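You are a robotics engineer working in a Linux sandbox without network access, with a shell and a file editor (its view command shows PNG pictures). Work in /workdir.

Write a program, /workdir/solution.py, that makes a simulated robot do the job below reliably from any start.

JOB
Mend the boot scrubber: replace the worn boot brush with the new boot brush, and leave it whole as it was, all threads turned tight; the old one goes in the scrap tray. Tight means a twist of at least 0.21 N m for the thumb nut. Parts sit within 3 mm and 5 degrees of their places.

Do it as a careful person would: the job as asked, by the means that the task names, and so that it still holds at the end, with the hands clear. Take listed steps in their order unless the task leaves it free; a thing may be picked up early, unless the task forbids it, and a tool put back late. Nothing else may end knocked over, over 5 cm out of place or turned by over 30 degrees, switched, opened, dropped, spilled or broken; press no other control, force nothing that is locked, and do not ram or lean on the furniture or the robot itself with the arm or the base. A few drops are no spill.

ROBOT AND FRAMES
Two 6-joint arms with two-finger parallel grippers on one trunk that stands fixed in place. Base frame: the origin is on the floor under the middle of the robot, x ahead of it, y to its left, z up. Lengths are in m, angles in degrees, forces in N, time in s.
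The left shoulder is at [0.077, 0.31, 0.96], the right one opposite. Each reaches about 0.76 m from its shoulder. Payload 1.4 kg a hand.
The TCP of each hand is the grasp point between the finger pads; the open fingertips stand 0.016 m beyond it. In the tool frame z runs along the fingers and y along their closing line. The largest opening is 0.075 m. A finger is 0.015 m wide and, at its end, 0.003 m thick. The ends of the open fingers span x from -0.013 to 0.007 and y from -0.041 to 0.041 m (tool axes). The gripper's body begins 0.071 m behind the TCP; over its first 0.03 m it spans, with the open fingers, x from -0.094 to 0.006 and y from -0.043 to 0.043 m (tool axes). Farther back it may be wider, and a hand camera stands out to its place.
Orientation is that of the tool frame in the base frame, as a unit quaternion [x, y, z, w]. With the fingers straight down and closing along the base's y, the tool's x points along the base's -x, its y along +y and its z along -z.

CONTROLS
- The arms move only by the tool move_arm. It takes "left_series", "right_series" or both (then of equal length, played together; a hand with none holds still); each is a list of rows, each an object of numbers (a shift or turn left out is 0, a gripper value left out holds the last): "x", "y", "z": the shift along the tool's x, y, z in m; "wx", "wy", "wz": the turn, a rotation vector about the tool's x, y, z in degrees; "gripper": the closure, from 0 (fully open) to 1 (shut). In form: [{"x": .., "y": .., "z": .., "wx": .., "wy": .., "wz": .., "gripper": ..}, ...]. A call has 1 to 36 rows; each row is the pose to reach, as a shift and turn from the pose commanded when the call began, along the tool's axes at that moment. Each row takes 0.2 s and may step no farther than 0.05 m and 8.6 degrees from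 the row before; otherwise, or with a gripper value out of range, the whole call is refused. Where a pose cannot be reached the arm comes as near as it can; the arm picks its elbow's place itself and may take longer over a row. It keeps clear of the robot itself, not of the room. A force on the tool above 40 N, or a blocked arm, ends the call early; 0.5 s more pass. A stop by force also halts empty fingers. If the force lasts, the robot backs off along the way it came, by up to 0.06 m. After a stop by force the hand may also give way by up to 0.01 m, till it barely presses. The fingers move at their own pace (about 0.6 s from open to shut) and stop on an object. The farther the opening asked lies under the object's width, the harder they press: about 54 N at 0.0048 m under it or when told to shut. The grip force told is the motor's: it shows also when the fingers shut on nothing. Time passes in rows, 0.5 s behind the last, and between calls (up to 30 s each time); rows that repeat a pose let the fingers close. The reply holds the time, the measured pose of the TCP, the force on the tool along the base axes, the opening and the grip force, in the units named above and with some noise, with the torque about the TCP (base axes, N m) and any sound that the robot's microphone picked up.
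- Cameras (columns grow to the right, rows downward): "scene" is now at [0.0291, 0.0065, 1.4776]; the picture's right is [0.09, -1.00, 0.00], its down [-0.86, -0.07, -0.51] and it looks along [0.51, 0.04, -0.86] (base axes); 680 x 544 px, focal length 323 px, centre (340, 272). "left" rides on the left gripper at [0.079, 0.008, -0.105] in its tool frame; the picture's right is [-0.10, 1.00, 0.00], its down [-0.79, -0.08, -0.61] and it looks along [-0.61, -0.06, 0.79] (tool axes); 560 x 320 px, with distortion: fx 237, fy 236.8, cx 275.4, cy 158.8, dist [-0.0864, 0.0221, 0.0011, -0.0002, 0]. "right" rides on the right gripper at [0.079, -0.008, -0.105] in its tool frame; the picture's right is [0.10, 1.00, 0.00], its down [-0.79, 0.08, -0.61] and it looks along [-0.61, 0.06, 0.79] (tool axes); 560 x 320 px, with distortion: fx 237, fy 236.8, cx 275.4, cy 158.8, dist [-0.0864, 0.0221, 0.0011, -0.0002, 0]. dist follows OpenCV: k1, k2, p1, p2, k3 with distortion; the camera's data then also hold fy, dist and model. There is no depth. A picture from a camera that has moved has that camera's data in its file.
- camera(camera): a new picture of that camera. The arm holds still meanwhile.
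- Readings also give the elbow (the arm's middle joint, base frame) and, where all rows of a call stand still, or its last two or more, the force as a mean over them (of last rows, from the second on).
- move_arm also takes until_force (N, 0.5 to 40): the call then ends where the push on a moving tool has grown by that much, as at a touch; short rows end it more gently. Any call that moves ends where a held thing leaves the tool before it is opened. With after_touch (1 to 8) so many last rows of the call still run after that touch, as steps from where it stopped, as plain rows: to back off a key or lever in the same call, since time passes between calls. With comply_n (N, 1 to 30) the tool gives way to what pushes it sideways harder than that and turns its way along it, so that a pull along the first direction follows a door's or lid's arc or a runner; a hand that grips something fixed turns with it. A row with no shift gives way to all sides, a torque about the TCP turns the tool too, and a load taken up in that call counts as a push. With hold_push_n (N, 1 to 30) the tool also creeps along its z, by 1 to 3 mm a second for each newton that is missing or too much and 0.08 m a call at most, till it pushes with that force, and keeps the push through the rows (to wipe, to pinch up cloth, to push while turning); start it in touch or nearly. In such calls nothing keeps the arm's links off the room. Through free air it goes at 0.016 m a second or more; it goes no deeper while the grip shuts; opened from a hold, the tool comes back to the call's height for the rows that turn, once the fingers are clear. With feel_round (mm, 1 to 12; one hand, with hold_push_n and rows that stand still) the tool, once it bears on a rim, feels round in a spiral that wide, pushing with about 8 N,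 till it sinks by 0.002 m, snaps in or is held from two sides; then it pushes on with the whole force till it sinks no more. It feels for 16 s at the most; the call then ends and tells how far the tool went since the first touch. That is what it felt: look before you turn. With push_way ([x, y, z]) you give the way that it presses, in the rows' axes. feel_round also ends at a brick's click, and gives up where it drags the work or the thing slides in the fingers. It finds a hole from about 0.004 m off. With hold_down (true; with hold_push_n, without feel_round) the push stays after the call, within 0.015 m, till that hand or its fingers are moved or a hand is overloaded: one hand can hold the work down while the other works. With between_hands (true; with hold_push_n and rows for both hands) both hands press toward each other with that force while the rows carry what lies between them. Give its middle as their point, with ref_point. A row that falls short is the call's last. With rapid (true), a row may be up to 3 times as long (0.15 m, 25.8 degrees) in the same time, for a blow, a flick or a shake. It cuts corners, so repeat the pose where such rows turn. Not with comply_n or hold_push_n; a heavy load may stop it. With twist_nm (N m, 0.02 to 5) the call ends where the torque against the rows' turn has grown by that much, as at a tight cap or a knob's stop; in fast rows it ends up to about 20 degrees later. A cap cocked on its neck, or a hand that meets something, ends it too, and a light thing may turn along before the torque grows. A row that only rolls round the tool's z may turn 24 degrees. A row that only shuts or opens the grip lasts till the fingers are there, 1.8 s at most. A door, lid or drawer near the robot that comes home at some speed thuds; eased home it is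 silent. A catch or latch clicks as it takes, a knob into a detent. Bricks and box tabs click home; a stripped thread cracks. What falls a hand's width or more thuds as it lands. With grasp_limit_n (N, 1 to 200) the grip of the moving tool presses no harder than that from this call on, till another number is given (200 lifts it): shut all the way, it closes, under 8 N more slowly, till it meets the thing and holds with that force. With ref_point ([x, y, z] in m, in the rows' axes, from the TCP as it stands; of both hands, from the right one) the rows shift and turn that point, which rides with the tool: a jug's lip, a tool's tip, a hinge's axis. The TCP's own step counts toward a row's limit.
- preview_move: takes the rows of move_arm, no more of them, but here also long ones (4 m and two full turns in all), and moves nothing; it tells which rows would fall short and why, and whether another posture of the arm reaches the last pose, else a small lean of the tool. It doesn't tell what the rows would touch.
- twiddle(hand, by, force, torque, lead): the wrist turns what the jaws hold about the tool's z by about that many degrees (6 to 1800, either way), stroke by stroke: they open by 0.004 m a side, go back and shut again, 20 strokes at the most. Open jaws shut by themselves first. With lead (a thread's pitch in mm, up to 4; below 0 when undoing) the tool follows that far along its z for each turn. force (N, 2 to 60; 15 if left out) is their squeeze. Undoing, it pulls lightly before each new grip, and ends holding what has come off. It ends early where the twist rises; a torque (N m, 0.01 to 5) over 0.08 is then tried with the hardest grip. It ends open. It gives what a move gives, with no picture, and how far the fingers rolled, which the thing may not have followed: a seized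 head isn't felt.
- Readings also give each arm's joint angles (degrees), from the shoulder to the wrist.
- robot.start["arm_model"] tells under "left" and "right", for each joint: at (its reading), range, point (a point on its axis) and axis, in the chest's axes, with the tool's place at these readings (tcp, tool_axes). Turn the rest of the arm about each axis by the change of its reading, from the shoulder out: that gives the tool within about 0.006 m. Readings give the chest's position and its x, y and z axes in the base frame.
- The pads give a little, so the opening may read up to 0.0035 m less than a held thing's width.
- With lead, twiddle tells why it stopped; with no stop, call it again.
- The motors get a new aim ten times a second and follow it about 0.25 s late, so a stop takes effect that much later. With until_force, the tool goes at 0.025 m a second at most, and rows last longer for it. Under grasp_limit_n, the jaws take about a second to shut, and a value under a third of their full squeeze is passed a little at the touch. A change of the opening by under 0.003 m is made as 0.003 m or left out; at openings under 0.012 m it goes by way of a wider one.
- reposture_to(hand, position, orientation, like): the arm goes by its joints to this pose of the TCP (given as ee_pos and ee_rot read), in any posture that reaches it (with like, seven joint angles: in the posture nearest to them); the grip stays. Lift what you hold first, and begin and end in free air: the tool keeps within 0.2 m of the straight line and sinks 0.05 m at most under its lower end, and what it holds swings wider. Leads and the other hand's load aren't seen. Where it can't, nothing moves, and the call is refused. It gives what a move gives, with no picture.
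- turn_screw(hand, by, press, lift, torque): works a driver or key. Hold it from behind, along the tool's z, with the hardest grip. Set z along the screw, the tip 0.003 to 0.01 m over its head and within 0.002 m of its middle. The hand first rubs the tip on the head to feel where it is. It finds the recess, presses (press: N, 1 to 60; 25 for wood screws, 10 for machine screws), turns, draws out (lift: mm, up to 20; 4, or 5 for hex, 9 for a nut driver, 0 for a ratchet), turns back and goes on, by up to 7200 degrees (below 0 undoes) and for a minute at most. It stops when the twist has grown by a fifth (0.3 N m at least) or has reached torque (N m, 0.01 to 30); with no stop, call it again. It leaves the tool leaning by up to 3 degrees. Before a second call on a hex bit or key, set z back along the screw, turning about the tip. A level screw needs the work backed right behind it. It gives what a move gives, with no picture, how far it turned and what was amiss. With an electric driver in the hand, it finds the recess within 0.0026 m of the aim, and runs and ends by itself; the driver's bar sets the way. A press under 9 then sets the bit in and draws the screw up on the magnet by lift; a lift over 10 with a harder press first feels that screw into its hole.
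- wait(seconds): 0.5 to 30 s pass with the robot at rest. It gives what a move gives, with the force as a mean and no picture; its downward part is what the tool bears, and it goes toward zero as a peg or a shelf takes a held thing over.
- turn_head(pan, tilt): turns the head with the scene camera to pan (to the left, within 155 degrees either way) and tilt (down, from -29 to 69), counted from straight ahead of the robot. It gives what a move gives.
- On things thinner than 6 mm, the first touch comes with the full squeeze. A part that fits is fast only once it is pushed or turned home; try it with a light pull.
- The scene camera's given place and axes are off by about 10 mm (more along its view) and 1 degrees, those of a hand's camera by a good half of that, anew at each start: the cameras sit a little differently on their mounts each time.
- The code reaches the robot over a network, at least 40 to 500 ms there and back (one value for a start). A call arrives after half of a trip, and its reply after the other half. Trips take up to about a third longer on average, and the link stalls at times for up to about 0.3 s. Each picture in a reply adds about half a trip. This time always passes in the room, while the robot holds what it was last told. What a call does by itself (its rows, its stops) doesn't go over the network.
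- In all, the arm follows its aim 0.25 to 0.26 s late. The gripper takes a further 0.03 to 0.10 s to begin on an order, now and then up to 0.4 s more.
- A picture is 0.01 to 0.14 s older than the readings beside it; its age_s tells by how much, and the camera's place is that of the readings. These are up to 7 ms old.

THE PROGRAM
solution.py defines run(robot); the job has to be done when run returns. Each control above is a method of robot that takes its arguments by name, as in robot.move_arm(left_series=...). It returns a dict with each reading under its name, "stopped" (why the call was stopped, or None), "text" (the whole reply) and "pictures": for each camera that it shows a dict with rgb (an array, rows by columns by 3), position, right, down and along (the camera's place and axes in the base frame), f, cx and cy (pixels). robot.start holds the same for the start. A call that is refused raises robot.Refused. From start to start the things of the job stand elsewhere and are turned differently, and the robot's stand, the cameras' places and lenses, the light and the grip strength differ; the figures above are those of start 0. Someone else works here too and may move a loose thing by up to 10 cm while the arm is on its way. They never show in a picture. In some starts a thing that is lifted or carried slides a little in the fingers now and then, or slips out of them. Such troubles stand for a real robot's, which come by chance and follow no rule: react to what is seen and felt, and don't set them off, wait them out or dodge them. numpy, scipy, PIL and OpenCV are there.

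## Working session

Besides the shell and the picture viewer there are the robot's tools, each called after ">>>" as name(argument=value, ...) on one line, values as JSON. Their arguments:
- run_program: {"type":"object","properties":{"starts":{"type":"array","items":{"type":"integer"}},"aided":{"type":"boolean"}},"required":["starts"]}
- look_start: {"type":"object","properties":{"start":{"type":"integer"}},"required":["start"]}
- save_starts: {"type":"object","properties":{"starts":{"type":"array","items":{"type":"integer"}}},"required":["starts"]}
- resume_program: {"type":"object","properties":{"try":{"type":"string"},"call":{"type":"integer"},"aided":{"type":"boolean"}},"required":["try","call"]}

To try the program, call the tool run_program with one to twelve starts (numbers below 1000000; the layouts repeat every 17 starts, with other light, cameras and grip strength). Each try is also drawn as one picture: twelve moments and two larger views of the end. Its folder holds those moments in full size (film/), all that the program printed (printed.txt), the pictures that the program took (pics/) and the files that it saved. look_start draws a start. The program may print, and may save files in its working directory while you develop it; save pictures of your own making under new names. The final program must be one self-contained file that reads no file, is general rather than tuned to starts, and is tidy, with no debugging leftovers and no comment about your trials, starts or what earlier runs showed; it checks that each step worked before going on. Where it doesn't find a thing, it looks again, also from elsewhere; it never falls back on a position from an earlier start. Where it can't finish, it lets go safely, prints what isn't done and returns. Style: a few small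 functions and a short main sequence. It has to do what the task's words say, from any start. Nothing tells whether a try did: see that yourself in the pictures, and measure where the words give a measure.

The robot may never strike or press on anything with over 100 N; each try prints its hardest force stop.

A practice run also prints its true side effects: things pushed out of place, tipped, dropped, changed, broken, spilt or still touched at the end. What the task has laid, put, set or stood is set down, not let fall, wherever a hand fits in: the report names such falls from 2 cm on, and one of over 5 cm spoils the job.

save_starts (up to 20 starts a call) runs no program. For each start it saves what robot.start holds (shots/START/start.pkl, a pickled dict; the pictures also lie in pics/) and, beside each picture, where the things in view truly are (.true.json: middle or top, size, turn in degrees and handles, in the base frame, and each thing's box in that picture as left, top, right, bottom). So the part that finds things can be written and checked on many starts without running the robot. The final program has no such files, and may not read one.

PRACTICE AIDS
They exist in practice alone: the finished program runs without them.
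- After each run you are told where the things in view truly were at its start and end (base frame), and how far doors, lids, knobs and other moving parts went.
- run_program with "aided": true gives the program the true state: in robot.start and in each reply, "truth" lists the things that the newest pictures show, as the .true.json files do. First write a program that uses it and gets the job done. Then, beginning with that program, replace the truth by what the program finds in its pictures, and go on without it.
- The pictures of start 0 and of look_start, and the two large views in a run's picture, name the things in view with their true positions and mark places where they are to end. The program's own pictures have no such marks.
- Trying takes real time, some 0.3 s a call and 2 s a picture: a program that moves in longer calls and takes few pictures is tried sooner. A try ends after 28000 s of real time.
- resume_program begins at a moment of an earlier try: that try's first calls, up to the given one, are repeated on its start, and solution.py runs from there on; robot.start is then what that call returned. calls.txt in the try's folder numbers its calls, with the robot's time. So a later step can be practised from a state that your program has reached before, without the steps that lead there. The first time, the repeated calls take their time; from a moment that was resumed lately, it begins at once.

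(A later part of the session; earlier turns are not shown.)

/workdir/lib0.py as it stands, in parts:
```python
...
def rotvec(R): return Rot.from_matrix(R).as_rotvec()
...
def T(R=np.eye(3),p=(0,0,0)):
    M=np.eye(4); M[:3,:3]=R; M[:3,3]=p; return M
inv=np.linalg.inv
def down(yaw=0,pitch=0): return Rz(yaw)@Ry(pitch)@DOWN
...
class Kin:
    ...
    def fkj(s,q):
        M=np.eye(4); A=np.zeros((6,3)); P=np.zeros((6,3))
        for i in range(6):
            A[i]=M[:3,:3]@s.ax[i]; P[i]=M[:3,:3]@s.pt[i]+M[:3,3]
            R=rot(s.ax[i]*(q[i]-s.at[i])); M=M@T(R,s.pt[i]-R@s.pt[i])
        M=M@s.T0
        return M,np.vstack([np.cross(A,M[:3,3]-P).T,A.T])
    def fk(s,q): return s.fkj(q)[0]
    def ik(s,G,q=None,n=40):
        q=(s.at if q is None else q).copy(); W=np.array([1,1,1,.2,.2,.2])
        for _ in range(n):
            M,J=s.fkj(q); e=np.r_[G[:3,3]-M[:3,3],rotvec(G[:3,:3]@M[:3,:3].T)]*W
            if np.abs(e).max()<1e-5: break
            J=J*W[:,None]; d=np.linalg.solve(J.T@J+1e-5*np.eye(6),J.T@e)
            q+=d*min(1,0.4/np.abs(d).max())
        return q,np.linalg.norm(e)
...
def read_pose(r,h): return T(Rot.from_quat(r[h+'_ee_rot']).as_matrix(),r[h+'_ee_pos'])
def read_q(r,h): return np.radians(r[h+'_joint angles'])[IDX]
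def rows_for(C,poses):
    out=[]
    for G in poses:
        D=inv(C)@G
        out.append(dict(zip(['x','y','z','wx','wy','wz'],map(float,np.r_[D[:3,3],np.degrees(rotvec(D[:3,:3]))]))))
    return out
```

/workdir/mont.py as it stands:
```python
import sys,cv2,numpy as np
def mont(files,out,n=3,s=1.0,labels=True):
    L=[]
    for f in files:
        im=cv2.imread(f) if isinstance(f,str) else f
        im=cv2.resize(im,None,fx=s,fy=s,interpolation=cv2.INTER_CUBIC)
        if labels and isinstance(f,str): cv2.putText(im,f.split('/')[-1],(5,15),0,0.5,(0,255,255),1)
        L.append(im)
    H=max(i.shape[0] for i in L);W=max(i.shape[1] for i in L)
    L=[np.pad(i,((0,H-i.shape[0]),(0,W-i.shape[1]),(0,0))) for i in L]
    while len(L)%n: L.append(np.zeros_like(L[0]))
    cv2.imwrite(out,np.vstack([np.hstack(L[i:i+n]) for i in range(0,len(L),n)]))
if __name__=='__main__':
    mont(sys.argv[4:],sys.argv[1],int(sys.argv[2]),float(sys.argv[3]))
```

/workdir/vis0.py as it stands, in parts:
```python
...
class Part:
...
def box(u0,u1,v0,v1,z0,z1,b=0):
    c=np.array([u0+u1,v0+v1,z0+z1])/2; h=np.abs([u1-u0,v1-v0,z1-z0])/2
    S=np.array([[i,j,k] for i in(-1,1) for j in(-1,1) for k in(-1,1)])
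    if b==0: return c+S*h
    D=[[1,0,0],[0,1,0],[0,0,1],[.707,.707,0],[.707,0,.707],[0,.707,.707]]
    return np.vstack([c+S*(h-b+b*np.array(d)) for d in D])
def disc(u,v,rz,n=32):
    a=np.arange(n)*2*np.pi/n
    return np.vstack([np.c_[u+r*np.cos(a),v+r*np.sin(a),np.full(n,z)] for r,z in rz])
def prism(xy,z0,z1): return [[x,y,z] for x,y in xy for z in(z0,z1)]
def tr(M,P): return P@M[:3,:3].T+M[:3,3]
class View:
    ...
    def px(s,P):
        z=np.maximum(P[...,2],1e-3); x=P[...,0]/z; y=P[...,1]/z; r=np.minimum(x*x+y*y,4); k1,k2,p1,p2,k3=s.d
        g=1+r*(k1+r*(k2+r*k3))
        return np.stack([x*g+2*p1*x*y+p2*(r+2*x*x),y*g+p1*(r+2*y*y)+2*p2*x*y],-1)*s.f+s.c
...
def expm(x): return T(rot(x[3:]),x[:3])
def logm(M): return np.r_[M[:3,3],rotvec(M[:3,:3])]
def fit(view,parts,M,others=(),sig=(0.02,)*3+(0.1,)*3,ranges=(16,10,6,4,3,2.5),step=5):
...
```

View /workdir/tmp/m.png

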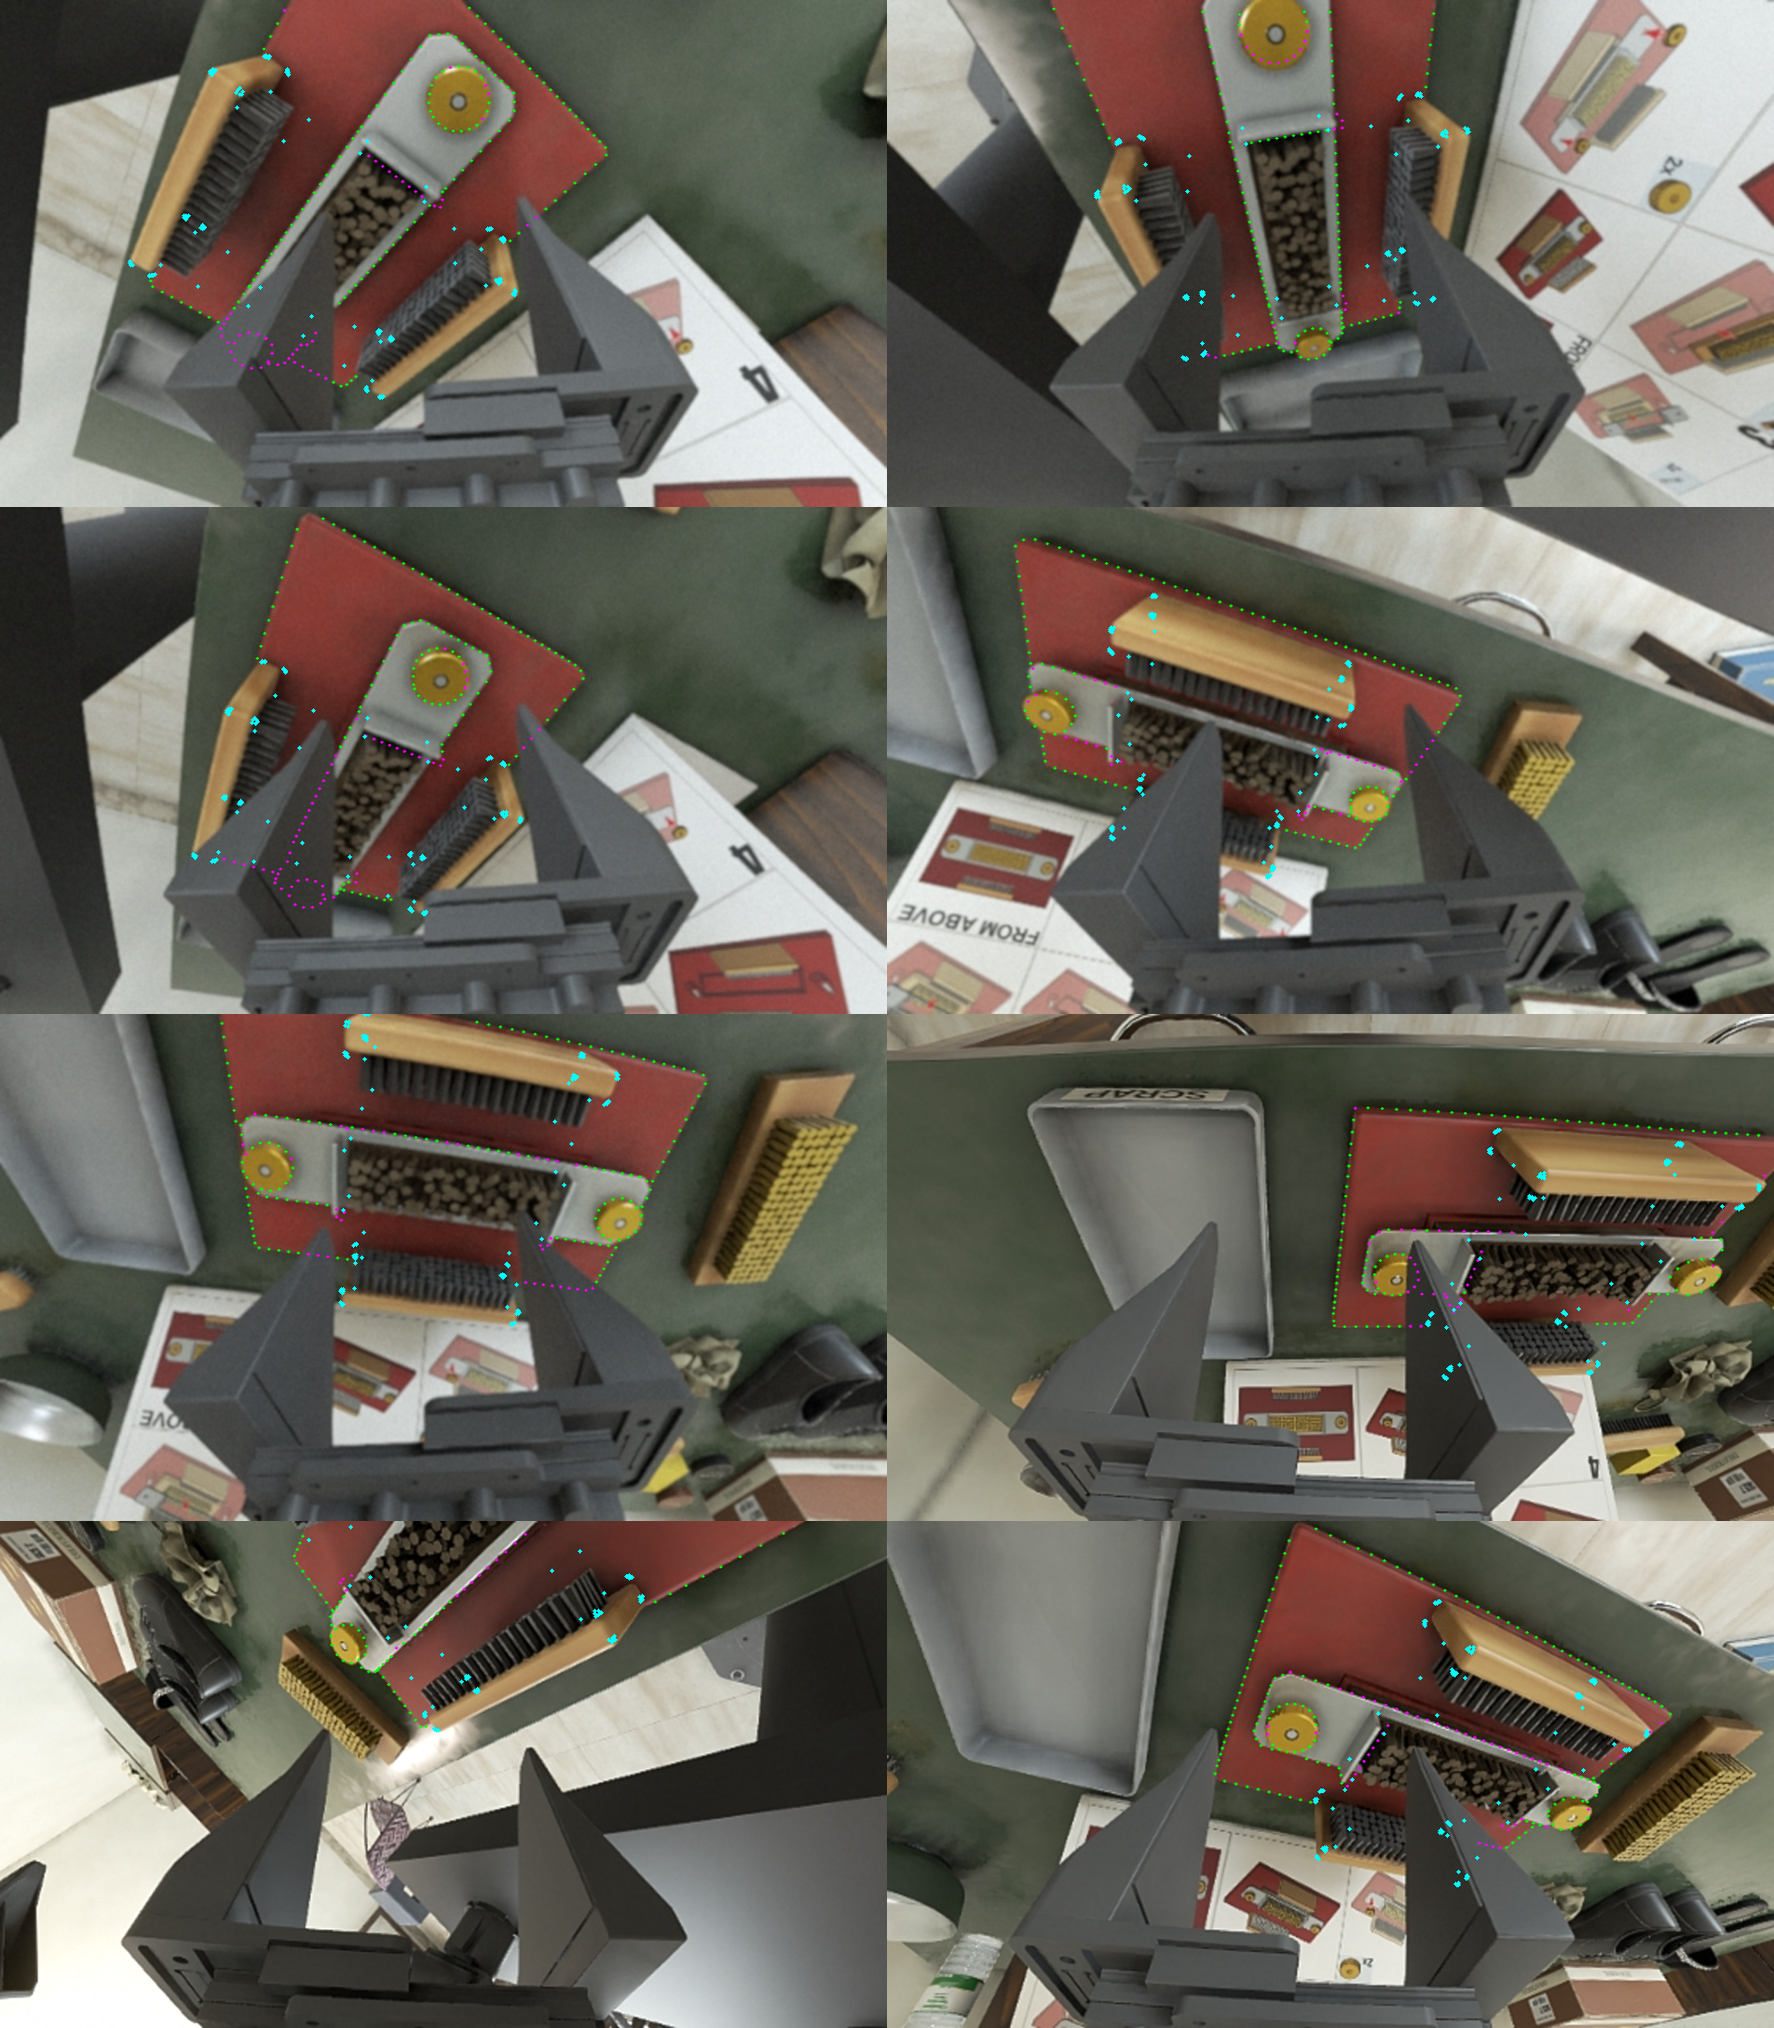

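```bash
cd /workdir; cat > t2.py <<'EOF'
from vis0 import *
from mont import mont
D=pickle.load(open('runs/003_start10/log.pkl','rb')); B=D['B']
E=[e for e in D['log'] if 'pic' in e and e['h']!='scene']
par=dict(pu=.16,pv=.1,h1=.016,fu=.145,fv=.03,c=.008,f0=.037,f1=.040,nr=.015,n0=.045,n1=.057,nb=.001,wu=.07,w0=.08,w1=.096,wh=.078)
def pts(p):
    L=[(box(-p['pu'],p['pu'],-p['pv'],p['pv'],0,p['h1'],0.0015),'red',1)]
    c=p['c']
    L.append((np.array(prism([(a*x,b*y) for x,y in[(p['fu'],p['fv']-c),(p['fu']-c,p['fv'])] for a in(-1,1) for b in(-1,1)],p['f0'],p['f1'])),'steel',1))
    for s in(-1,1):
        L.append((disc(s*.125,0,[(p['nr'],p['n0']),(p['nr'],p['n1']-p['nb']),(p['nr']-p['nb'],p['n1'])]),'brass',1))
        L.append((box(-p['wu'],p['wu'],s*p['w0'],s*p['w1'],p['h1'],p['wh'],0.002),'wood',1))
        L.append((box(-.06,.06,s*.055,s*.08,.035,.074),'black',0))
        L.append((box(s*.074,s*.077,-.03,.03,.04,.059),'steel',0))
    L.append((box(-.072,.072,-.022,.022,.037,.058),'mud',0))
    return L
V=[View(e['pic']) for e in E]
mean={h:np.mean([v.rgb for v,e in zip(V,E) if e['h']==h],0) for h in('left','right')}
mont([mean[h][:,:,::-1].astype(np.uint8) for h in mean],'tmp/mean.png',1,3)
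Ms=[None]*len(V); free=[k for k in par if k not in('pu','pv')]
for outer in range(5):
    L=pts(par); P=[Part(a,b,bool(c)) for a,b,c in L]
    dL={k:[ (a[0]-b[0])*1e5 for a,b in zip(pts({**par,k:par[k]+1e-5}),L)] for k in free}
    H=np.eye(len(free))/0.01**2; g=np.zeros(len(free)); G=[]
    for n,v in enumerate(V):
        M,S=fit(v,P,inv(v.pose)@B if Ms[n] is None else Ms[n],ranges=(30,24,16,10,6,4) if Ms[n] is None else (6,4,4) if outer<3 else (3,3)); Ms[n]=M; G.append(S['good'])
        if S['good']<0.45: continue
        Pc=tr(M,S['X']); u0=v.px(Pc)
        Jp=np.stack([((v.px(tr(expm(1e-5*e),Pc))-u0)*S['n']).sum(1)*1e5 for e in np.eye(6)],1)
        Jm=[]
        for k in free:
            dX=np.array([dL[k][o][i]*(1-t)+dL[k][o][j]*t for o,i,j,t in zip(S['own'],S['i'],S['j'],S['t'])])
            Jm.append(((v.px(tr(M,S['X']+1e-5*dX))-u0)*S['n']).sum(1)*1e5)
        Jm=np.array(Jm).T; w=S['w']/(1+(S['r']/(1.5 if outer<3 else .7))**2)
        A=Jp.T@(Jp*w[:,None]); Bm=Jp.T@(Jm*w[:,None]); Jr=Jm-Jp@np.linalg.solve(A,Bm)
        H+=Jr.T@(Jr*w[:,None]); g+=Jr.T@(w*S['r'])
    d=-np.linalg.solve(H,g)
    for k,x in zip(free,d): par[k]+=x
    print(np.round(np.median(G),2),{k:round(float(x)*1000,2) for k,x in par.items()})
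print(np.round(G,2))
pickle.dump((Ms,G),open('tmp/Ms.pkl','wb'))
EOF
time python3 t2.py
cat > t3.py <<'EOF'
from vis0 import *
from scipy.optimize import least_squares
D=pickle.load(open('runs/003_start10/log.pkl','rb')); B=D['B']
E=[e for e in D['log'] if 'pic' in e and e['h']!='scene']
Ms,G=pickle.load(open('tmp/Ms.pkl','rb'))
np.set_printoptions(linewidth=200,suppress=True,precision=2)
for h in('left','right'):
    k=Kin(D['start'],h); I=[i for i,e in enumerate(E) if e['h']==h and G[i]>0.55]
    dat=[]
    for i in I:
        e=E[i]; v=View(e['pic']); q=read_q(e['r'],h); Tr=read_pose(e['r'],h)
        dat.append((q,inv(Tr)@v.pose,B@inv(Ms[i]),v.pose,np.sign(e['qc']-e['q0']),k.fkj(q)[1],e['qc']-q))
    X=dat[0][1]; print(h,len(I),X[:3,3])
    print('fk err',np.std([logm(inv(k.fk(d[0])@X)@d[3]) for d in dat],0)*1000)
    def res(x,mode):
        out=[]
        for q,_,W,Pr,sg,J,lag in dat:
            dq=x[:6].copy()
            if mode>=1: dq+=x[18:24]*J[2]
            if mode>=2: dq+=x[24:30]*sg
            Mp=expm(x[12:18])@k.fk(q+dq)@inv(k.fk(q))@Pr@expm(x[6:12])
            e=logm(inv(Mp@inv(X))@W@inv(X)); out.append(np.r_[e[:3]*1000,np.degrees(e[3:])*3])
        return np.r_[np.ravel(out),x[:6]/0.05,x[6:9]/0.005,x[9:12]/0.01,x[12:15]/.001,x[15:18]/np.array([.001,.001,.01]),x[18:24]/0.1,x[24:30]/0.02]
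    for mode in(0,1,2):
        r=least_squares(res,np.zeros(30),args=(mode,),loss='soft_l1'); R=r.fun[:len(dat)*6].reshape(-1,6)/[1,1,1,3,3,3]
        print(mode,'rms',R.std(0),'dq',np.degrees(r.x[:6]),'cam',r.x[6:9]*1000,np.degrees(r.x[9:12]),'base',r.x[12:15]*1000,np.degrees(r.x[15:18]),'\n   sag',np.degrees(r.x[18:24]),'bl',np.degrees(r.x[24:30]))
    print(R)
EOF
python3 t3.py
```

```text
0.56 {'pu': 160.0, 'pv': 100.0, 'h1': 14.12, 'fu': 145.34, 'fv': 30.51, 'c': 8.65, 'f0': 33.03, 'f1': 35.89, 'nr': 15.43, 'n0': 42.78, 'n1': 53.13, 'nb': 0.31, 'wu': 69.96, 'w0': 83.67, 'w1': 97.88, 'wh': 74.07}
0.75 {'pu': 160.0, 'pv': 100.0, 'h1': 14.29, 'fu': 145.45, 'fv': 30.58, 'c': 8.67, 'f0': 33.59, 'f1': 35.7, 'nr': 15.56, 'n0': 42.74, 'n1': 52.91, 'nb': 0.19, 'wu': 69.95, 'w0': 84.35, 'w1': 98.17, 'wh': 73.86}
0.76 {'pu': 160.0, 'pv': 100.0, 'h1': 14.39, 'fu': 145.5, 'fv': 30.58, 'c': 8.56, 'f0': 34.11, 'f1': 35.72, 'nr': 15.6, 'n0': 42.8, 'n1': 53.02, 'nb': 0.29, 'wu': 69.94, 'w0': 84.45, 'w1': 98.23, 'wh': 73.89}
0.76 {'pu': 160.0, 'pv': 100.0, 'h1': 14.34, 'fu': 145.5, 'fv': 30.51, 'c': 8.44, 'f0': 34.26, 'f1': 35.71, 'nr': 15.6, 'n0': 42.7, 'n1': 53.06, 'nb': 0.4, 'wu': 69.97, 'w0': 84.48, 'w1': 98.19, 'wh': 73.89}
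0.76 {'pu': 160.0, 'pv': 100.0, 'h1': 14.32, 'fu': 145.5, 'fv': 30.5, 'c': 8.37, 'f0': 34.4, 'f1': 35.69, 'nr': 15.61, 'n0': 42.67, 'n1': 53.06, 'nb': 0.44, 'wu': 69.97, 'w0': 84.48, 'w1': 98.18, 'wh': 73.88}
[0.84 0.82 0.7  0.78 0.68 0.84 0.68 0.76 0.88 0.77 0.75 0.89 0.66 0.84
 0.86 0.84 0.78 0.74 0.74 0.78 0.8  0.65 0.64 0.65 0.77 0.67 0.68 0.68
 0.78 0.84 0.77 0.59 0.86 0.82 0.78 0.68 0.84 0.7  0.82 0.75 0.84 0.74
 0.68 0.75 0.76 0.82 0.63 0.57 0.75 0.67 0.81 0.79 0.71 0.8  0.69 0.77]
left 28 [ 0.08  0.01 -0.1 ]
fk err [0.44 0.42 0.31 1.42 1.48 1.05]
0 rms [0.93 0.81 0.92 0.24 0.31 0.22] dq [-1.91 -0.05  1.34  0.76  0.66 -1.48] cam [ 4.29  4.14 -7.92] [0.12 0.41 0.21] base [ 0.45  0.22 -1.79] [ 0.05 -0.17 -1.69] 
   sag [0. 0. 0. 0. 0. 0.] bl [0. 0. 0. 0. 0. 0.]
1 rms [0.97 0.84 0.75 0.24 0.29 0.21] dq [-1.81 -0.51  1.73  0.98  0.63 -1.5 ] cam [ 4.18  3.89 -7.27] [0.12 0.43 0.22] base [ 0.44  0.21 -2.61] [ 0.07 -0.11 -1.57] 
   sag [-0.   -0.56  1.79 -3.66  0.7   3.25] bl [0. 0. 0. 0. 0. 0.]
2 rms [0.75 0.71 0.74 0.23 0.27 0.15] dq [-1.54 -0.47  1.47  1.17  0.69 -1.4 ] cam [ 4.15  3.67 -6.39] [0.14 0.44 0.21] base [ 0.48  0.41 -2.69] [ 0.05 -0.1  -1.4 ] 
   sag [ 0.   -0.5   1.66 -3.67  1.13  4.66] bl [-0.17 -0.04 -0.    0.01 -0.04 -0.  ]
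[[-1.35  0.07 -0.21  0.15 -0.21 -0.14]
 [-0.56  0.89  0.78  0.19 -0.02 -0.16]
 [-0.51  0.47 -0.9   0.01 -0.35 -0.08]
 [ 0.64 -0.37  0.54 -0.06  0.14  0.13]
 [-1.   -1.05 -1.48  0.61 -0.1  -0.16]
 [-0.46 -0.42 -0.52  0.45  0.09  0.06]
 [ 0.3  -0.08 -0.49 -0.08 -0.07 -0.22]
 [-0.15 -0.91 -0.43 -0.   -0.39 -0.26]
 [-0.25 -0.37 -0.79  0.23  0.09  0.  ]
 [-0.21  0.1  -0.17  0.18 -0.03  0.07]
 [-0.98  0.15 -1.13 -0.1  -0.12 -0.36]
 [-0.22 -0.41  0.52 -0.27  0.02 -0.17]
 [ 0.39  0.7  -0.03 -0.43 -0.15  0.01]
 [ 0.36  0.5  -0.13 -0.03 -0.37 -0.05]
 [ 1.57 -0.12  0.09 -0.2   0.11  0.16]
 [ 2.    0.39  0.01 -0.2  -0.58  0.09]
 [-0.21  0.26 -0.72  0.19  0.04 -0.09]
 [ 0.11 -0.14  1.14 -0.1   0.25  0.04]
 [ 0.07 -0.22 -0.19  0.01 -0.21  0.07]
 [ 0.78  0.54 -0.3  -0.04 -0.07  0.05]
 [ 0.77  0.83 -0.46 -0.12 -0.03  0.05]
 [-0.01 -0.01  1.27  0.13  0.54  0.19]
 [-0.01  0.13  1.14  0.17  0.45  0.23]
 [ 0.21  0.04  1.25  0.17  0.52  0.29]
 [-0.13 -0.71  1.21  0.01 -0.06  0.19]
 [-0.03  1.3   0.21 -0.39  0.14  0.07]
 [ 0.93 -0.07  0.58 -0.32  0.45  0.02]
 [-1.28 -2.49 -0.23 -0.16  0.2  -0.09]]
right 28 [ 0.08 -0.01 -0.1 ]
fk err [0.49 0.29 0.34 1.1  1.49 1.17]
0 rms [0.75 0.73 0.63 0.17 0.14 0.2 ] dq [ 0.34  0.8   0.55 -2.73  0.71 -2.25] cam [ 3.65 -1.84 -3.7 ] [-0.17  0.13 -0.1 ] base [-0.06  0.28 -0.65] [-0.06 -0.52 -0.02] 
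   sag [0. 0. 0. 0. 0. 0.] bl [0. 0. 0. 0. 0. 0.]
1 rms [0.73 0.68 0.62 0.14 0.12 0.2 ] dq [ 0.32 -0.16  1.1  -2.71  0.67 -2.23] cam [ 3.82 -2.63 -2.44] [-0.08  0.08 -0.14] base [-0.06  0.41 -0.69] [-0.07 -0.5   0.01] 
   sag [ 0.   -1.39  1.28 -2.89 -1.6  -2.08] bl [0. 0. 0. 0. 0. 0.]
2 rms [0.51 0.43 0.56 0.12 0.09 0.13] dq [ 0.46  0.37  0.31 -2.63  0.68 -2.28] cam [ 3.89 -2.39 -2.1 ] [ 0.03  0.09 -0.11] base [-0.08 -0.1  -0.45] [-0.03 -0.54 -0.17] 
   sag [-0.   -1.    0.13 -1.65 -2.98 -0.04] bl [-0.16 -0.02  0.02 -0.01 -0.06 -0.03]
[[ 1.37 -0.22 -0.09 -0.16 -0.04 -0.12]
 [ 0.04 -0.09 -0.8  -0.1  -0.16  0.02]
 [-0.12 -0.3  -0.01 -0.11 -0.03  0.01]
 [-0.32  0.73  1.23  0.17  0.06 -0.19]
 [ 0.04  0.09 -0.2  -0.06  0.01  0.02]
 [-0.91 -0.01  0.59  0.11 -0.   -0.12]
 [ 0.02  0.22 -0.54 -0.02 -0.05 -0.05]
 [-0.78 -0.    1.07  0.07 -0.07  0.31]
 [-0.2   0.2  -0.26  0.04  0.03  0.11]
 [ 0.38  0.65 -0.26 -0.1  -0.16  0.19]
 [-0.13 -0.03  0.17 -0.07  0.12 -0.1 ]
 [ 0.41  0.51  0.64  0.14  0.14  0.03]
 [ 0.11  0.5  -0.84  0.04 -0.09 -0.14]
 [ 0.33 -0.14  0.08  0.03  0.24  0.1 ]
 [-0.06 -0.52 -0.85 -0.05 -0.14 -0.09]
 [-1.1  -1.32 -0.26  0.12  0.02  0.17]
 [ 0.68  0.64 -0.66 -0.06 -0.18  0.25]
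 [-0.26 -0.09  0.16  0.16  0.11  0.07]
 [ 0.21  0.09  0.44  0.17  0.    0.07]
 [ 0.12 -0.46  0.38 -0.03  0.04 -0.04]
 [ 0.57 -0.52  0.58  0.05  0.05 -0.11]
 [-0.4  -0.4   0.82 -0.16 -0.06 -0.16]
 [ 0.54  0.15  0.55  0.16  0.05 -0.  ]
 [-0.6  -0.07 -0.26 -0.33 -0.02 -0.28]
 [ 0.1  -0.09 -0.19  0.08  0.11  0.07]
 [-0.42 -0.21 -0.52 -0.04  0.02  0.12]
 [ 0.3   0.59 -0.33 -0.08 -0.01 -0.07]
 [ 0.18  0.02 -0.14 -0.01  0.02 -0.05]]
real	0m8.713s
user	0m8.603s
sys	0m0.283s
```

View /workdir/tmp/mean.png

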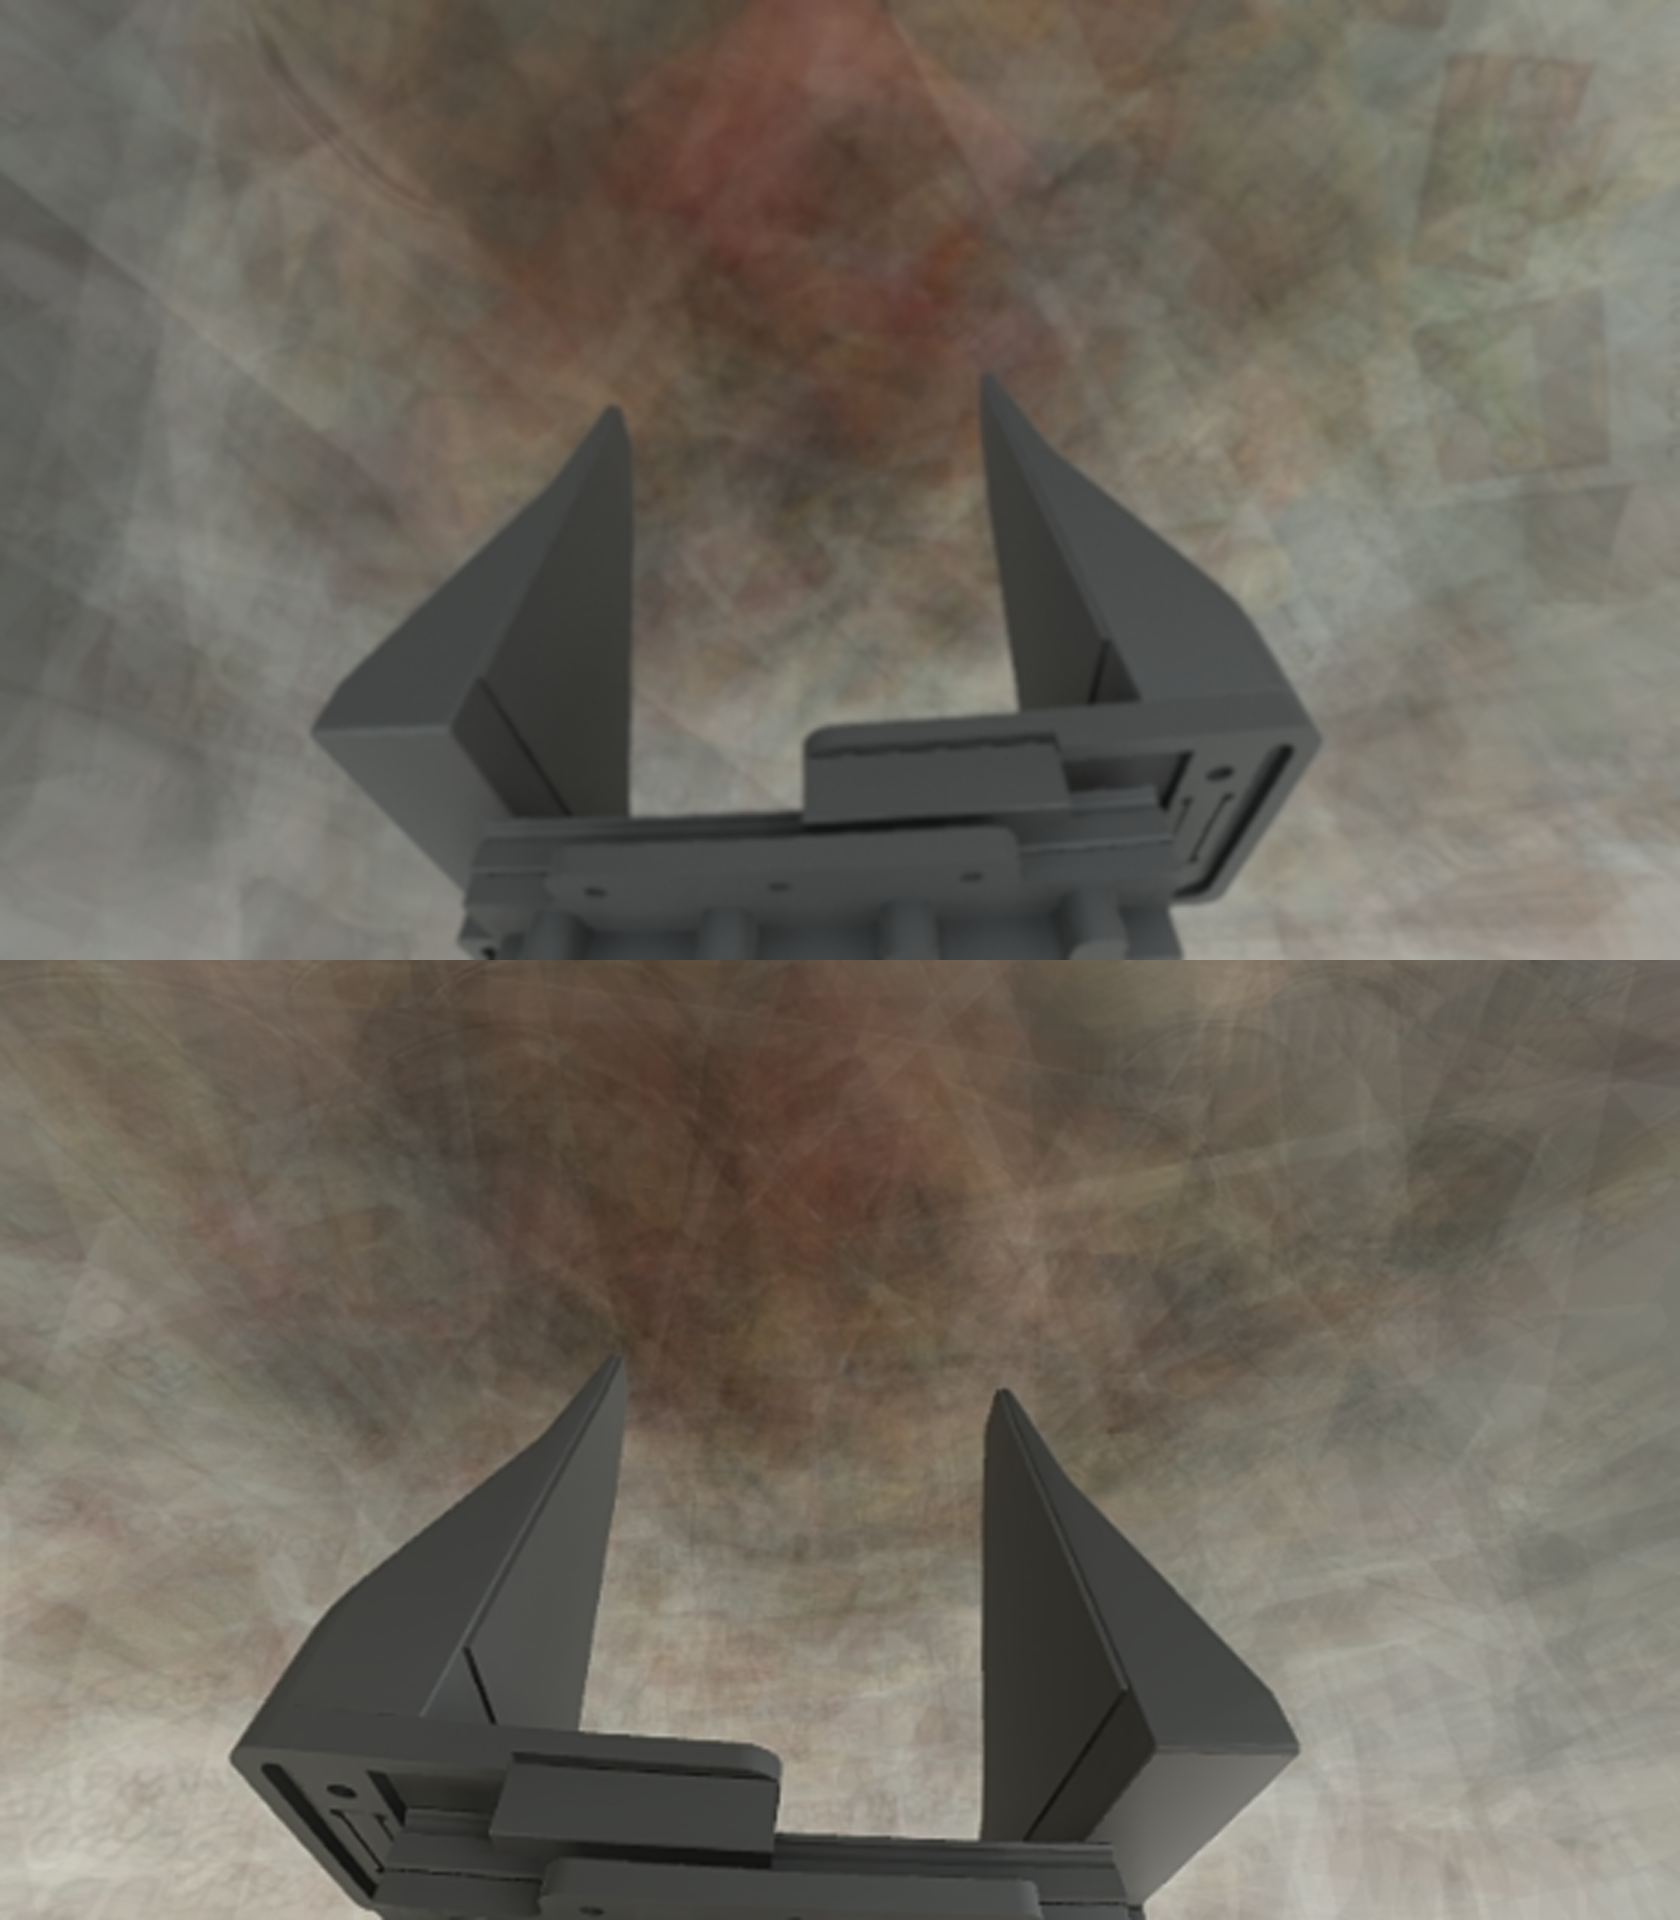

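```bash
cd /workdir; cat > solution.py <<'EOF'
import sys; sys.path.insert(0,'/workdir')
from lib0 import *
def run(robot):
    LOG=[]
    K={h:Kin(robot.start,h) for h in ('left','right')}
    C={h:read_pose(robot.start,h) for h in K}; Q={h:read_q(robot.start,h) for h in K}
    def goq(h,q,g):
        k=K[h]; q0=Q[h]; n=5
        while True:
            P=[C[h]]+[k.fk(q0+(q-q0)*(i+1)/n) for i in range(n)]
            if all(np.linalg.norm(a[:3,3]-b[:3,3])<0.035 and np.linalg.norm(rotvec(a[:3,:3].T@b[:3,:3]))<0.13 for a,b in zip(P,P[1:])): break
            n+=1
        rows=rows_for(C[h],P[1:])
        for r in rows: r['gripper']=g
        r=robot.move_arm(**{h+'_series':rows})
        C[h]=P[-1]; Q[h]=q
        return r
    for h in K:
        s=1 if h=='left' else -1
        q,_=K[h].ik(T(down(),[0.25,0.35*s,1.0]),Q[h]); goq(h,q,0)
        for yaw,pitch,gs in((0,-80,(0,.3,.6,1)),(-30*s,-65,(1,.6,.3,0))):
            q,_=K[h].ik(T(down(yaw,pitch),[0.40,0.3*s,1.15]),Q[h])
            for g in gs:
                r=goq(h,q,g); LOG.append(dict(h=h,g=g,r=r,pic=robot.camera(camera=h)['pictures'][h])); print(h,g,r[h+'_gripper_width'])
        q,_=K[h].ik(T(down(),[0.25,0.35*s,1.0]),Q[h]); goq(h,q,0)
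    pickle.dump(dict(log=LOG,start=robot.start),open('log.pkl','wb'))
EOF
```

```text
(no output)
```

>>> run_program(starts=[10,3,7,14], aided=true)

```text
start 10: the program ran to its end; ended at 44 s after 36 calls; force stops 0; side effects: none; picture: runs/004_start10/film.png
truly, at the start (base frame, m): scrubber base middle [0.368, 0.094, 0.819], turned -93.0 degrees; new boot brush middle [0.36, 0.354, 0.802], turned 12.0 degrees; scraper frame middle [0.368, 0.094, 0.828], turned -93.0 degrees; thumb nut middle [0.375, 0.218, 0.828], turned -93.0 degrees; thumb nut middle [0.361, -0.031, 0.828], turned -93.0 degrees; worn boot brush middle [0.368, 0.094, 0.818], turned -93.0 degrees; scrap top [0.365, -0.188, 0.784], turned -93.0 degrees; scrap tray middle [0.365, -0.188, 0.795], turned -93.0 degrees; middle bench drawer middle [0.406, 0.32, 0.662], slid to 0.0 (shut 0.0, open 0.33); scrubber leaflet middle [0.634, 0.021, 0.913], turned -92.0 degrees; right bench drawer middle [0.406, -0.187, 0.662], slid to 0.0 (shut 0.0, open 0.33); olive duster middle [0.606, 0.434, 0.793], its own corners [[0.668, 0.496, 0.781], [0.55, 0.475, 0.782], [0.549, 0.404, 0.782], [0.67, 0.398, 0.782]], 36% lying open
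truly, at the end (base frame, m): scrubber base middle [0.368, 0.094, 0.819], turned -93.0 degrees; new boot brush middle [0.36, 0.354, 0.802], turned 12.0 degrees; scraper frame middle [0.368, 0.094, 0.828], turned -93.0 degrees; thumb nut middle [0.375, 0.218, 0.828], turned -93.0 degrees; thumb nut middle [0.361, -0.031, 0.828], turned -93.0 degrees; worn boot brush middle [0.368, 0.094, 0.818], turned -93.0 degrees; scrap top [0.365, -0.188, 0.784], turned -93.0 degrees; scrap tray middle [0.365, -0.188, 0.795], turned -93.0 degrees; sole brush middle [0.55, -0.38, 0.797], turned -70.0 degrees; middle bench drawer middle [0.406, 0.32, 0.662], slid to 0.0 (shut 0.0, open 0.33); right bench drawer middle [0.406, -0.187, 0.662], slid to 0.0 (shut 0.0, open 0.33); olive duster middle [0.606, 0.434, 0.793], its own corners [[0.668, 0.496, 0.781], [0.55, 0.475, 0.782], [0.549, 0.404, 0.782], [0.67, 0.398, 0.782]], 36% lying open
truly, parts that move: middle bench drawer slides from 0 (shut) to 330 (open) mm: 0 at the start, 0 to 0 on the way, 0 at the end; right bench drawer slides from 0 (shut) to 330 (open) mm: 0 at the start, 0 to 0 on the way, 0 at the end; left small cupboard door turns from 0 (shut) to 112 (open) degrees: 0 at the start, 0 to 0 on the way, 0 at the end; right small cupboard door turns from 0 (shut) to 112 (open) degrees: 0 at the start, 0 to 0 on the way, 0 at the end
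left 0 0.0749
left 0.3 0.0531
left 0.6 0.0301
left 1 0.0
left 1 0.0
left 0.6 0.0301
left 0.3 0.0518
left 0 0.0749
right 0 0.0749
right 0.3 0.0531
right 0.6 0.0301
right 1 0.0
right 1 0.0
right 0.6 0.0301
right 0.3 0.0518
right 0 0.0749

start 3: the program ran to its end; ended at 42 s after 36 calls; force stops 0; side effects: none; picture: runs/004_start3/film.png
truly, at the start (base frame, m): scrubber base middle [0.452, 0.017, 0.819], turned -87.0 degrees; new boot brush middle [0.511, 0.273, 0.802], turned 10.0 degrees; scraper frame middle [0.452, 0.017, 0.828], turned -87.0 degrees; thumb nut middle [0.444, 0.142, 0.828], turned -87.0 degrees; thumb nut middle [0.459, -0.108, 0.828], turned -87.0 degrees; worn boot brush middle [0.452, 0.017, 0.818], turned -87.0 degrees; scrap top [0.432, -0.292, 0.784], turned -89.0 degrees; scrap tray middle [0.432, -0.292, 0.795], turned -89.0 degrees; right bench drawer middle [0.456, -0.237, 0.662], slid to 0.0 (shut 0.0, open 0.33); scrubber leaflet middle [0.69, -0.092, 0.913], turned -87.0 degrees; middle bench drawer middle [0.456, 0.27, 0.662], slid to 0.0 (shut 0.0, open 0.33)
truly, at the end (base frame, m): scrubber base middle [0.452, 0.017, 0.819], turned -87.0 degrees; new boot brush middle [0.511, 0.273, 0.802], turned 10.0 degrees; scraper frame middle [0.452, 0.017, 0.828], turned -87.0 degrees; thumb nut middle [0.444, 0.142, 0.828], turned -87.0 degrees; thumb nut middle [0.459, -0.108, 0.828], turned -87.0 degrees; worn boot brush middle [0.452, 0.017, 0.818], turned -87.0 degrees; scrap top [0.432, -0.292, 0.784], turned -89.0 degrees; scrap tray middle [0.432, -0.292, 0.795], turned -89.0 degrees; middle bench drawer middle [0.456, 0.27, 0.662], slid to 0.0 (shut 0.0, open 0.33); sole brush middle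 [0.6, -0.43, 0.797], turned -70.0 degrees; right bench drawer middle [0.456, -0.237, 0.662], slid to 0.0 (shut 0.0, open 0.33)
truly, parts that move: right bench drawer slides from 0 (shut) to 330 (open) mm: 0 at the start, 0 to 0 on the way, 0 at the end; middle bench drawer slides from 0 (shut) to 330 (open) mm: 0 at the start, 0 to 0 on the way, 0 at the end
left 0 0.0751
left 0.3 0.0531
left 0.6 0.0299
left 1 0.0
left 1 0.0
left 0.6 0.0299
left 0.3 0.0519
left 0 0.0751
right 0 0.0751
right 0.3 0.0531
right 0.6 0.0299
right 1 0.0
right 1 0.0
right 0.6 0.0299
right 0.3 0.0519
right 0 0.0751

start 7: the program ran to its end; ended at 59 s after 36 calls; force stops 0; side effects: none; picture: runs/004_start7/film.png
truly, at the start (base frame, m): scrubber base middle [0.452, 0.057, 0.819], turned -84.0 degrees; new boot brush middle [0.506, 0.345, 0.802], turned 76.0 degrees; scraper frame middle [0.452, 0.057, 0.828], turned -84.0 degrees; thumb nut middle [0.438, 0.181, 0.828], turned -84.0 degrees; thumb nut middle [0.465, -0.068, 0.828], turned -84.0 degrees; worn boot brush middle [0.452, 0.057, 0.818], turned -84.0 degrees; scrap top [0.415, -0.213, 0.784], turned -88.0 degrees; scrap tray middle [0.415, -0.213, 0.795], turned -88.0 degrees; middle bench drawer middle [0.456, 0.37, 0.662], slid to 0.0 (shut 0.0, open 0.33); right bench drawer middle [0.456, -0.137, 0.662], slid to 0.0 (shut 0.0, open 0.33); scrubber leaflet middle [0.685, -0.027, 0.913], turned -90.0 degrees
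truly, at the end (base frame, m): scrubber base middle [0.452, 0.057, 0.819], turned -84.0 degrees; new boot brush middle [0.506, 0.345, 0.802], turned 76.0 degrees; scraper frame middle [0.452, 0.057, 0.828], turned -84.0 degrees; thumb nut middle [0.438, 0.181, 0.828], turned -84.0 degrees; thumb nut middle [0.465, -0.068, 0.828], turned -84.0 degrees; worn boot brush middle [0.452, 0.057, 0.818], turned -84.0 degrees; scrap top [0.415, -0.213, 0.784], turned -88.0 degrees; scrap tray middle [0.415, -0.213, 0.795], turned -88.0 degrees; middle bench drawer middle [0.456, 0.37, 0.662], slid to 0.0 (shut 0.0, open 0.33); sole brush middle [0.6, -0.33, 0.797], turned -70.0 degrees
truly, parts that move: middle bench drawer slides from 0 (shut) to 330 (open) mm: 0 at the start, 0 to 0 on the way, 0 at the end; right bench drawer slides from 0 (shut) to 330 (open) mm: 0 at the start, 0 to 0 on the way, 0 at the end
left 0 0.075
left 0.3 0.053
left 0.6 0.03
left 1 0.0
left 1 0.0
left 0.6 0.03
left 0.3 0.0521
left 0 0.075
right 0 0.075
right 0.3 0.053
right 0.6 0.03
right 1 0.0
right 1 0.0
right 0.6 0.03
right 0.3 0.0521
right 0 0.075

start 14: the program ran to its end; ended at 47 s after 36 calls; force stops 0; side effects: none; picture: runs/004_start14/film.png
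truly, at the start (base frame, m): scrubber base middle [0.333, -0.05, 0.819], turned -77.0 degrees; new boot brush middle [0.357, 0.219, 0.802], turned -3.0 degrees; scraper frame middle [0.333, -0.05, 0.828], turned -77.0 degrees; thumb nut middle [0.306, 0.072, 0.828], turned -77.0 degrees; thumb nut middle [0.361, -0.172, 0.828], turned -77.0 degrees; worn boot brush middle [0.333, -0.05, 0.818], turned -77.0 degrees; scrap top [0.363, -0.329, 0.784], turned -92.0 degrees; scrap tray middle [0.363, -0.329, 0.795], turned -92.0 degrees; scrubber leaflet middle [0.598, -0.085, 0.913], turned -89.0 degrees; right bench drawer middle [0.356, -0.287, 0.662], slid to 0.0 (shut 0.0, open 0.33); sole brush middle [0.5, -0.48, 0.797], turned -70.0 degrees; right small cupboard door middle [0.724, -0.219, 1.002], turned to 0.0 degrees (shut 0.0, open 112.0); olive duster middle [0.556, 0.334, 0.793], its own corners [[0.618, 0.396, 0.781], [0.499, 0.375, 0.782], [0.499, 0.304, 0.782], [0.62, 0.298, 0.782]], 36% lying open
truly, at the end (base frame, m): scrubber base middle [0.333, -0.05, 0.819], turned -77.0 degrees; new boot brush middle [0.357, 0.219, 0.802], turned -3.0 degrees; scraper frame middle [0.333, -0.05, 0.828], turned -77.0 degrees; thumb nut middle [0.306, 0.072, 0.828], turned -77.0 degrees; thumb nut middle [0.361, -0.172, 0.828], turned -77.0 degrees; worn boot brush middle [0.333, -0.05, 0.818], turned -77.0 degrees; scrap top [0.363, -0.329, 0.784], turned -92.0 degrees; scrap tray middle [0.363, -0.329, 0.795], turned -92.0 degrees; sole brush middle [0.5, -0.48, 0.797], turned -70.0 degrees; olive duster middle [0.556, 0.334, 0.793], its own corners [[0.618, 0.396, 0.781], [0.499, 0.375, 0.782], [0.499, 0.304, 0.782], [0.62, 0.298, 0.782]], 36% lying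 open; school shoe middle [0.571, 0.475, 0.815], turned 4.0 degrees; school shoe middle [0.569, 0.585, 0.815], turned 4.0 degrees
truly, parts that move: right bench drawer slides from 0 (shut) to 330 (open) mm: 0 at the start, 0 to 0 on the way, 0 at the end; right small cupboard door turns from 0 (shut) to 112 (open) degrees: 0 at the start, 0 to 0 on the way, 0 at the end; left small cupboard door turns from 0 (shut) to 112 (open) degrees: 0 at the start, 0 to 0 on the way, 0 at the end
left 0 0.075
left 0.3 0.053
left 0.6 0.03
left 1 0.0
left 1 0.0
left 0.6 0.03
left 0.3 0.0521
left 0 0.075
right 0 0.075
right 0.3 0.053
right 0.6 0.03
right 1 0.0
right 1 0.0
right 0.6 0.03
right 0.3 0.0521
right 0 0.075
```

```bash
cd /workdir; python3 -c "
import pickle,cv2,numpy as np
from mont import mont
D=pickle.load(open('runs/004_start10/log.pkl','rb'))
L=[e['pic']['rgb'][:,:,::-1] for e in D['log'] if e['h']=='right']
ims=[]
for i in (0,1,2,3):
    im=cv2.resize(((L[i][110:320,60:460]/255.)**0.6*255).astype(np.uint8),None,fx=2.5,fy=2.5,interpolation=cv2.INTER_CUBIC)
    for x in range(60,460,20):
        cv2.line(im,(int((x-60+.5)*2.5),0),(int((x-60+.5)*2.5),8),(0,0,255),1); cv2.putText(im,str(x),(int((x-60)*2.5)-10,20),0,0.35,(0,0,255))
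    for y in range(120,320,20):
        cv2.line(im,(0,int((y-110+.5)*2.5)),(8,int((y-110+.5)*2.5)),(0,0,255),1); cv2.putText(im,str(y),(10,int((y-110)*2.5)+4),0,0.35,(0,0,255))
    ims.append(im)
mont(ims,'tmp/m.png',2,1)
"
```

```text
(no output)
```

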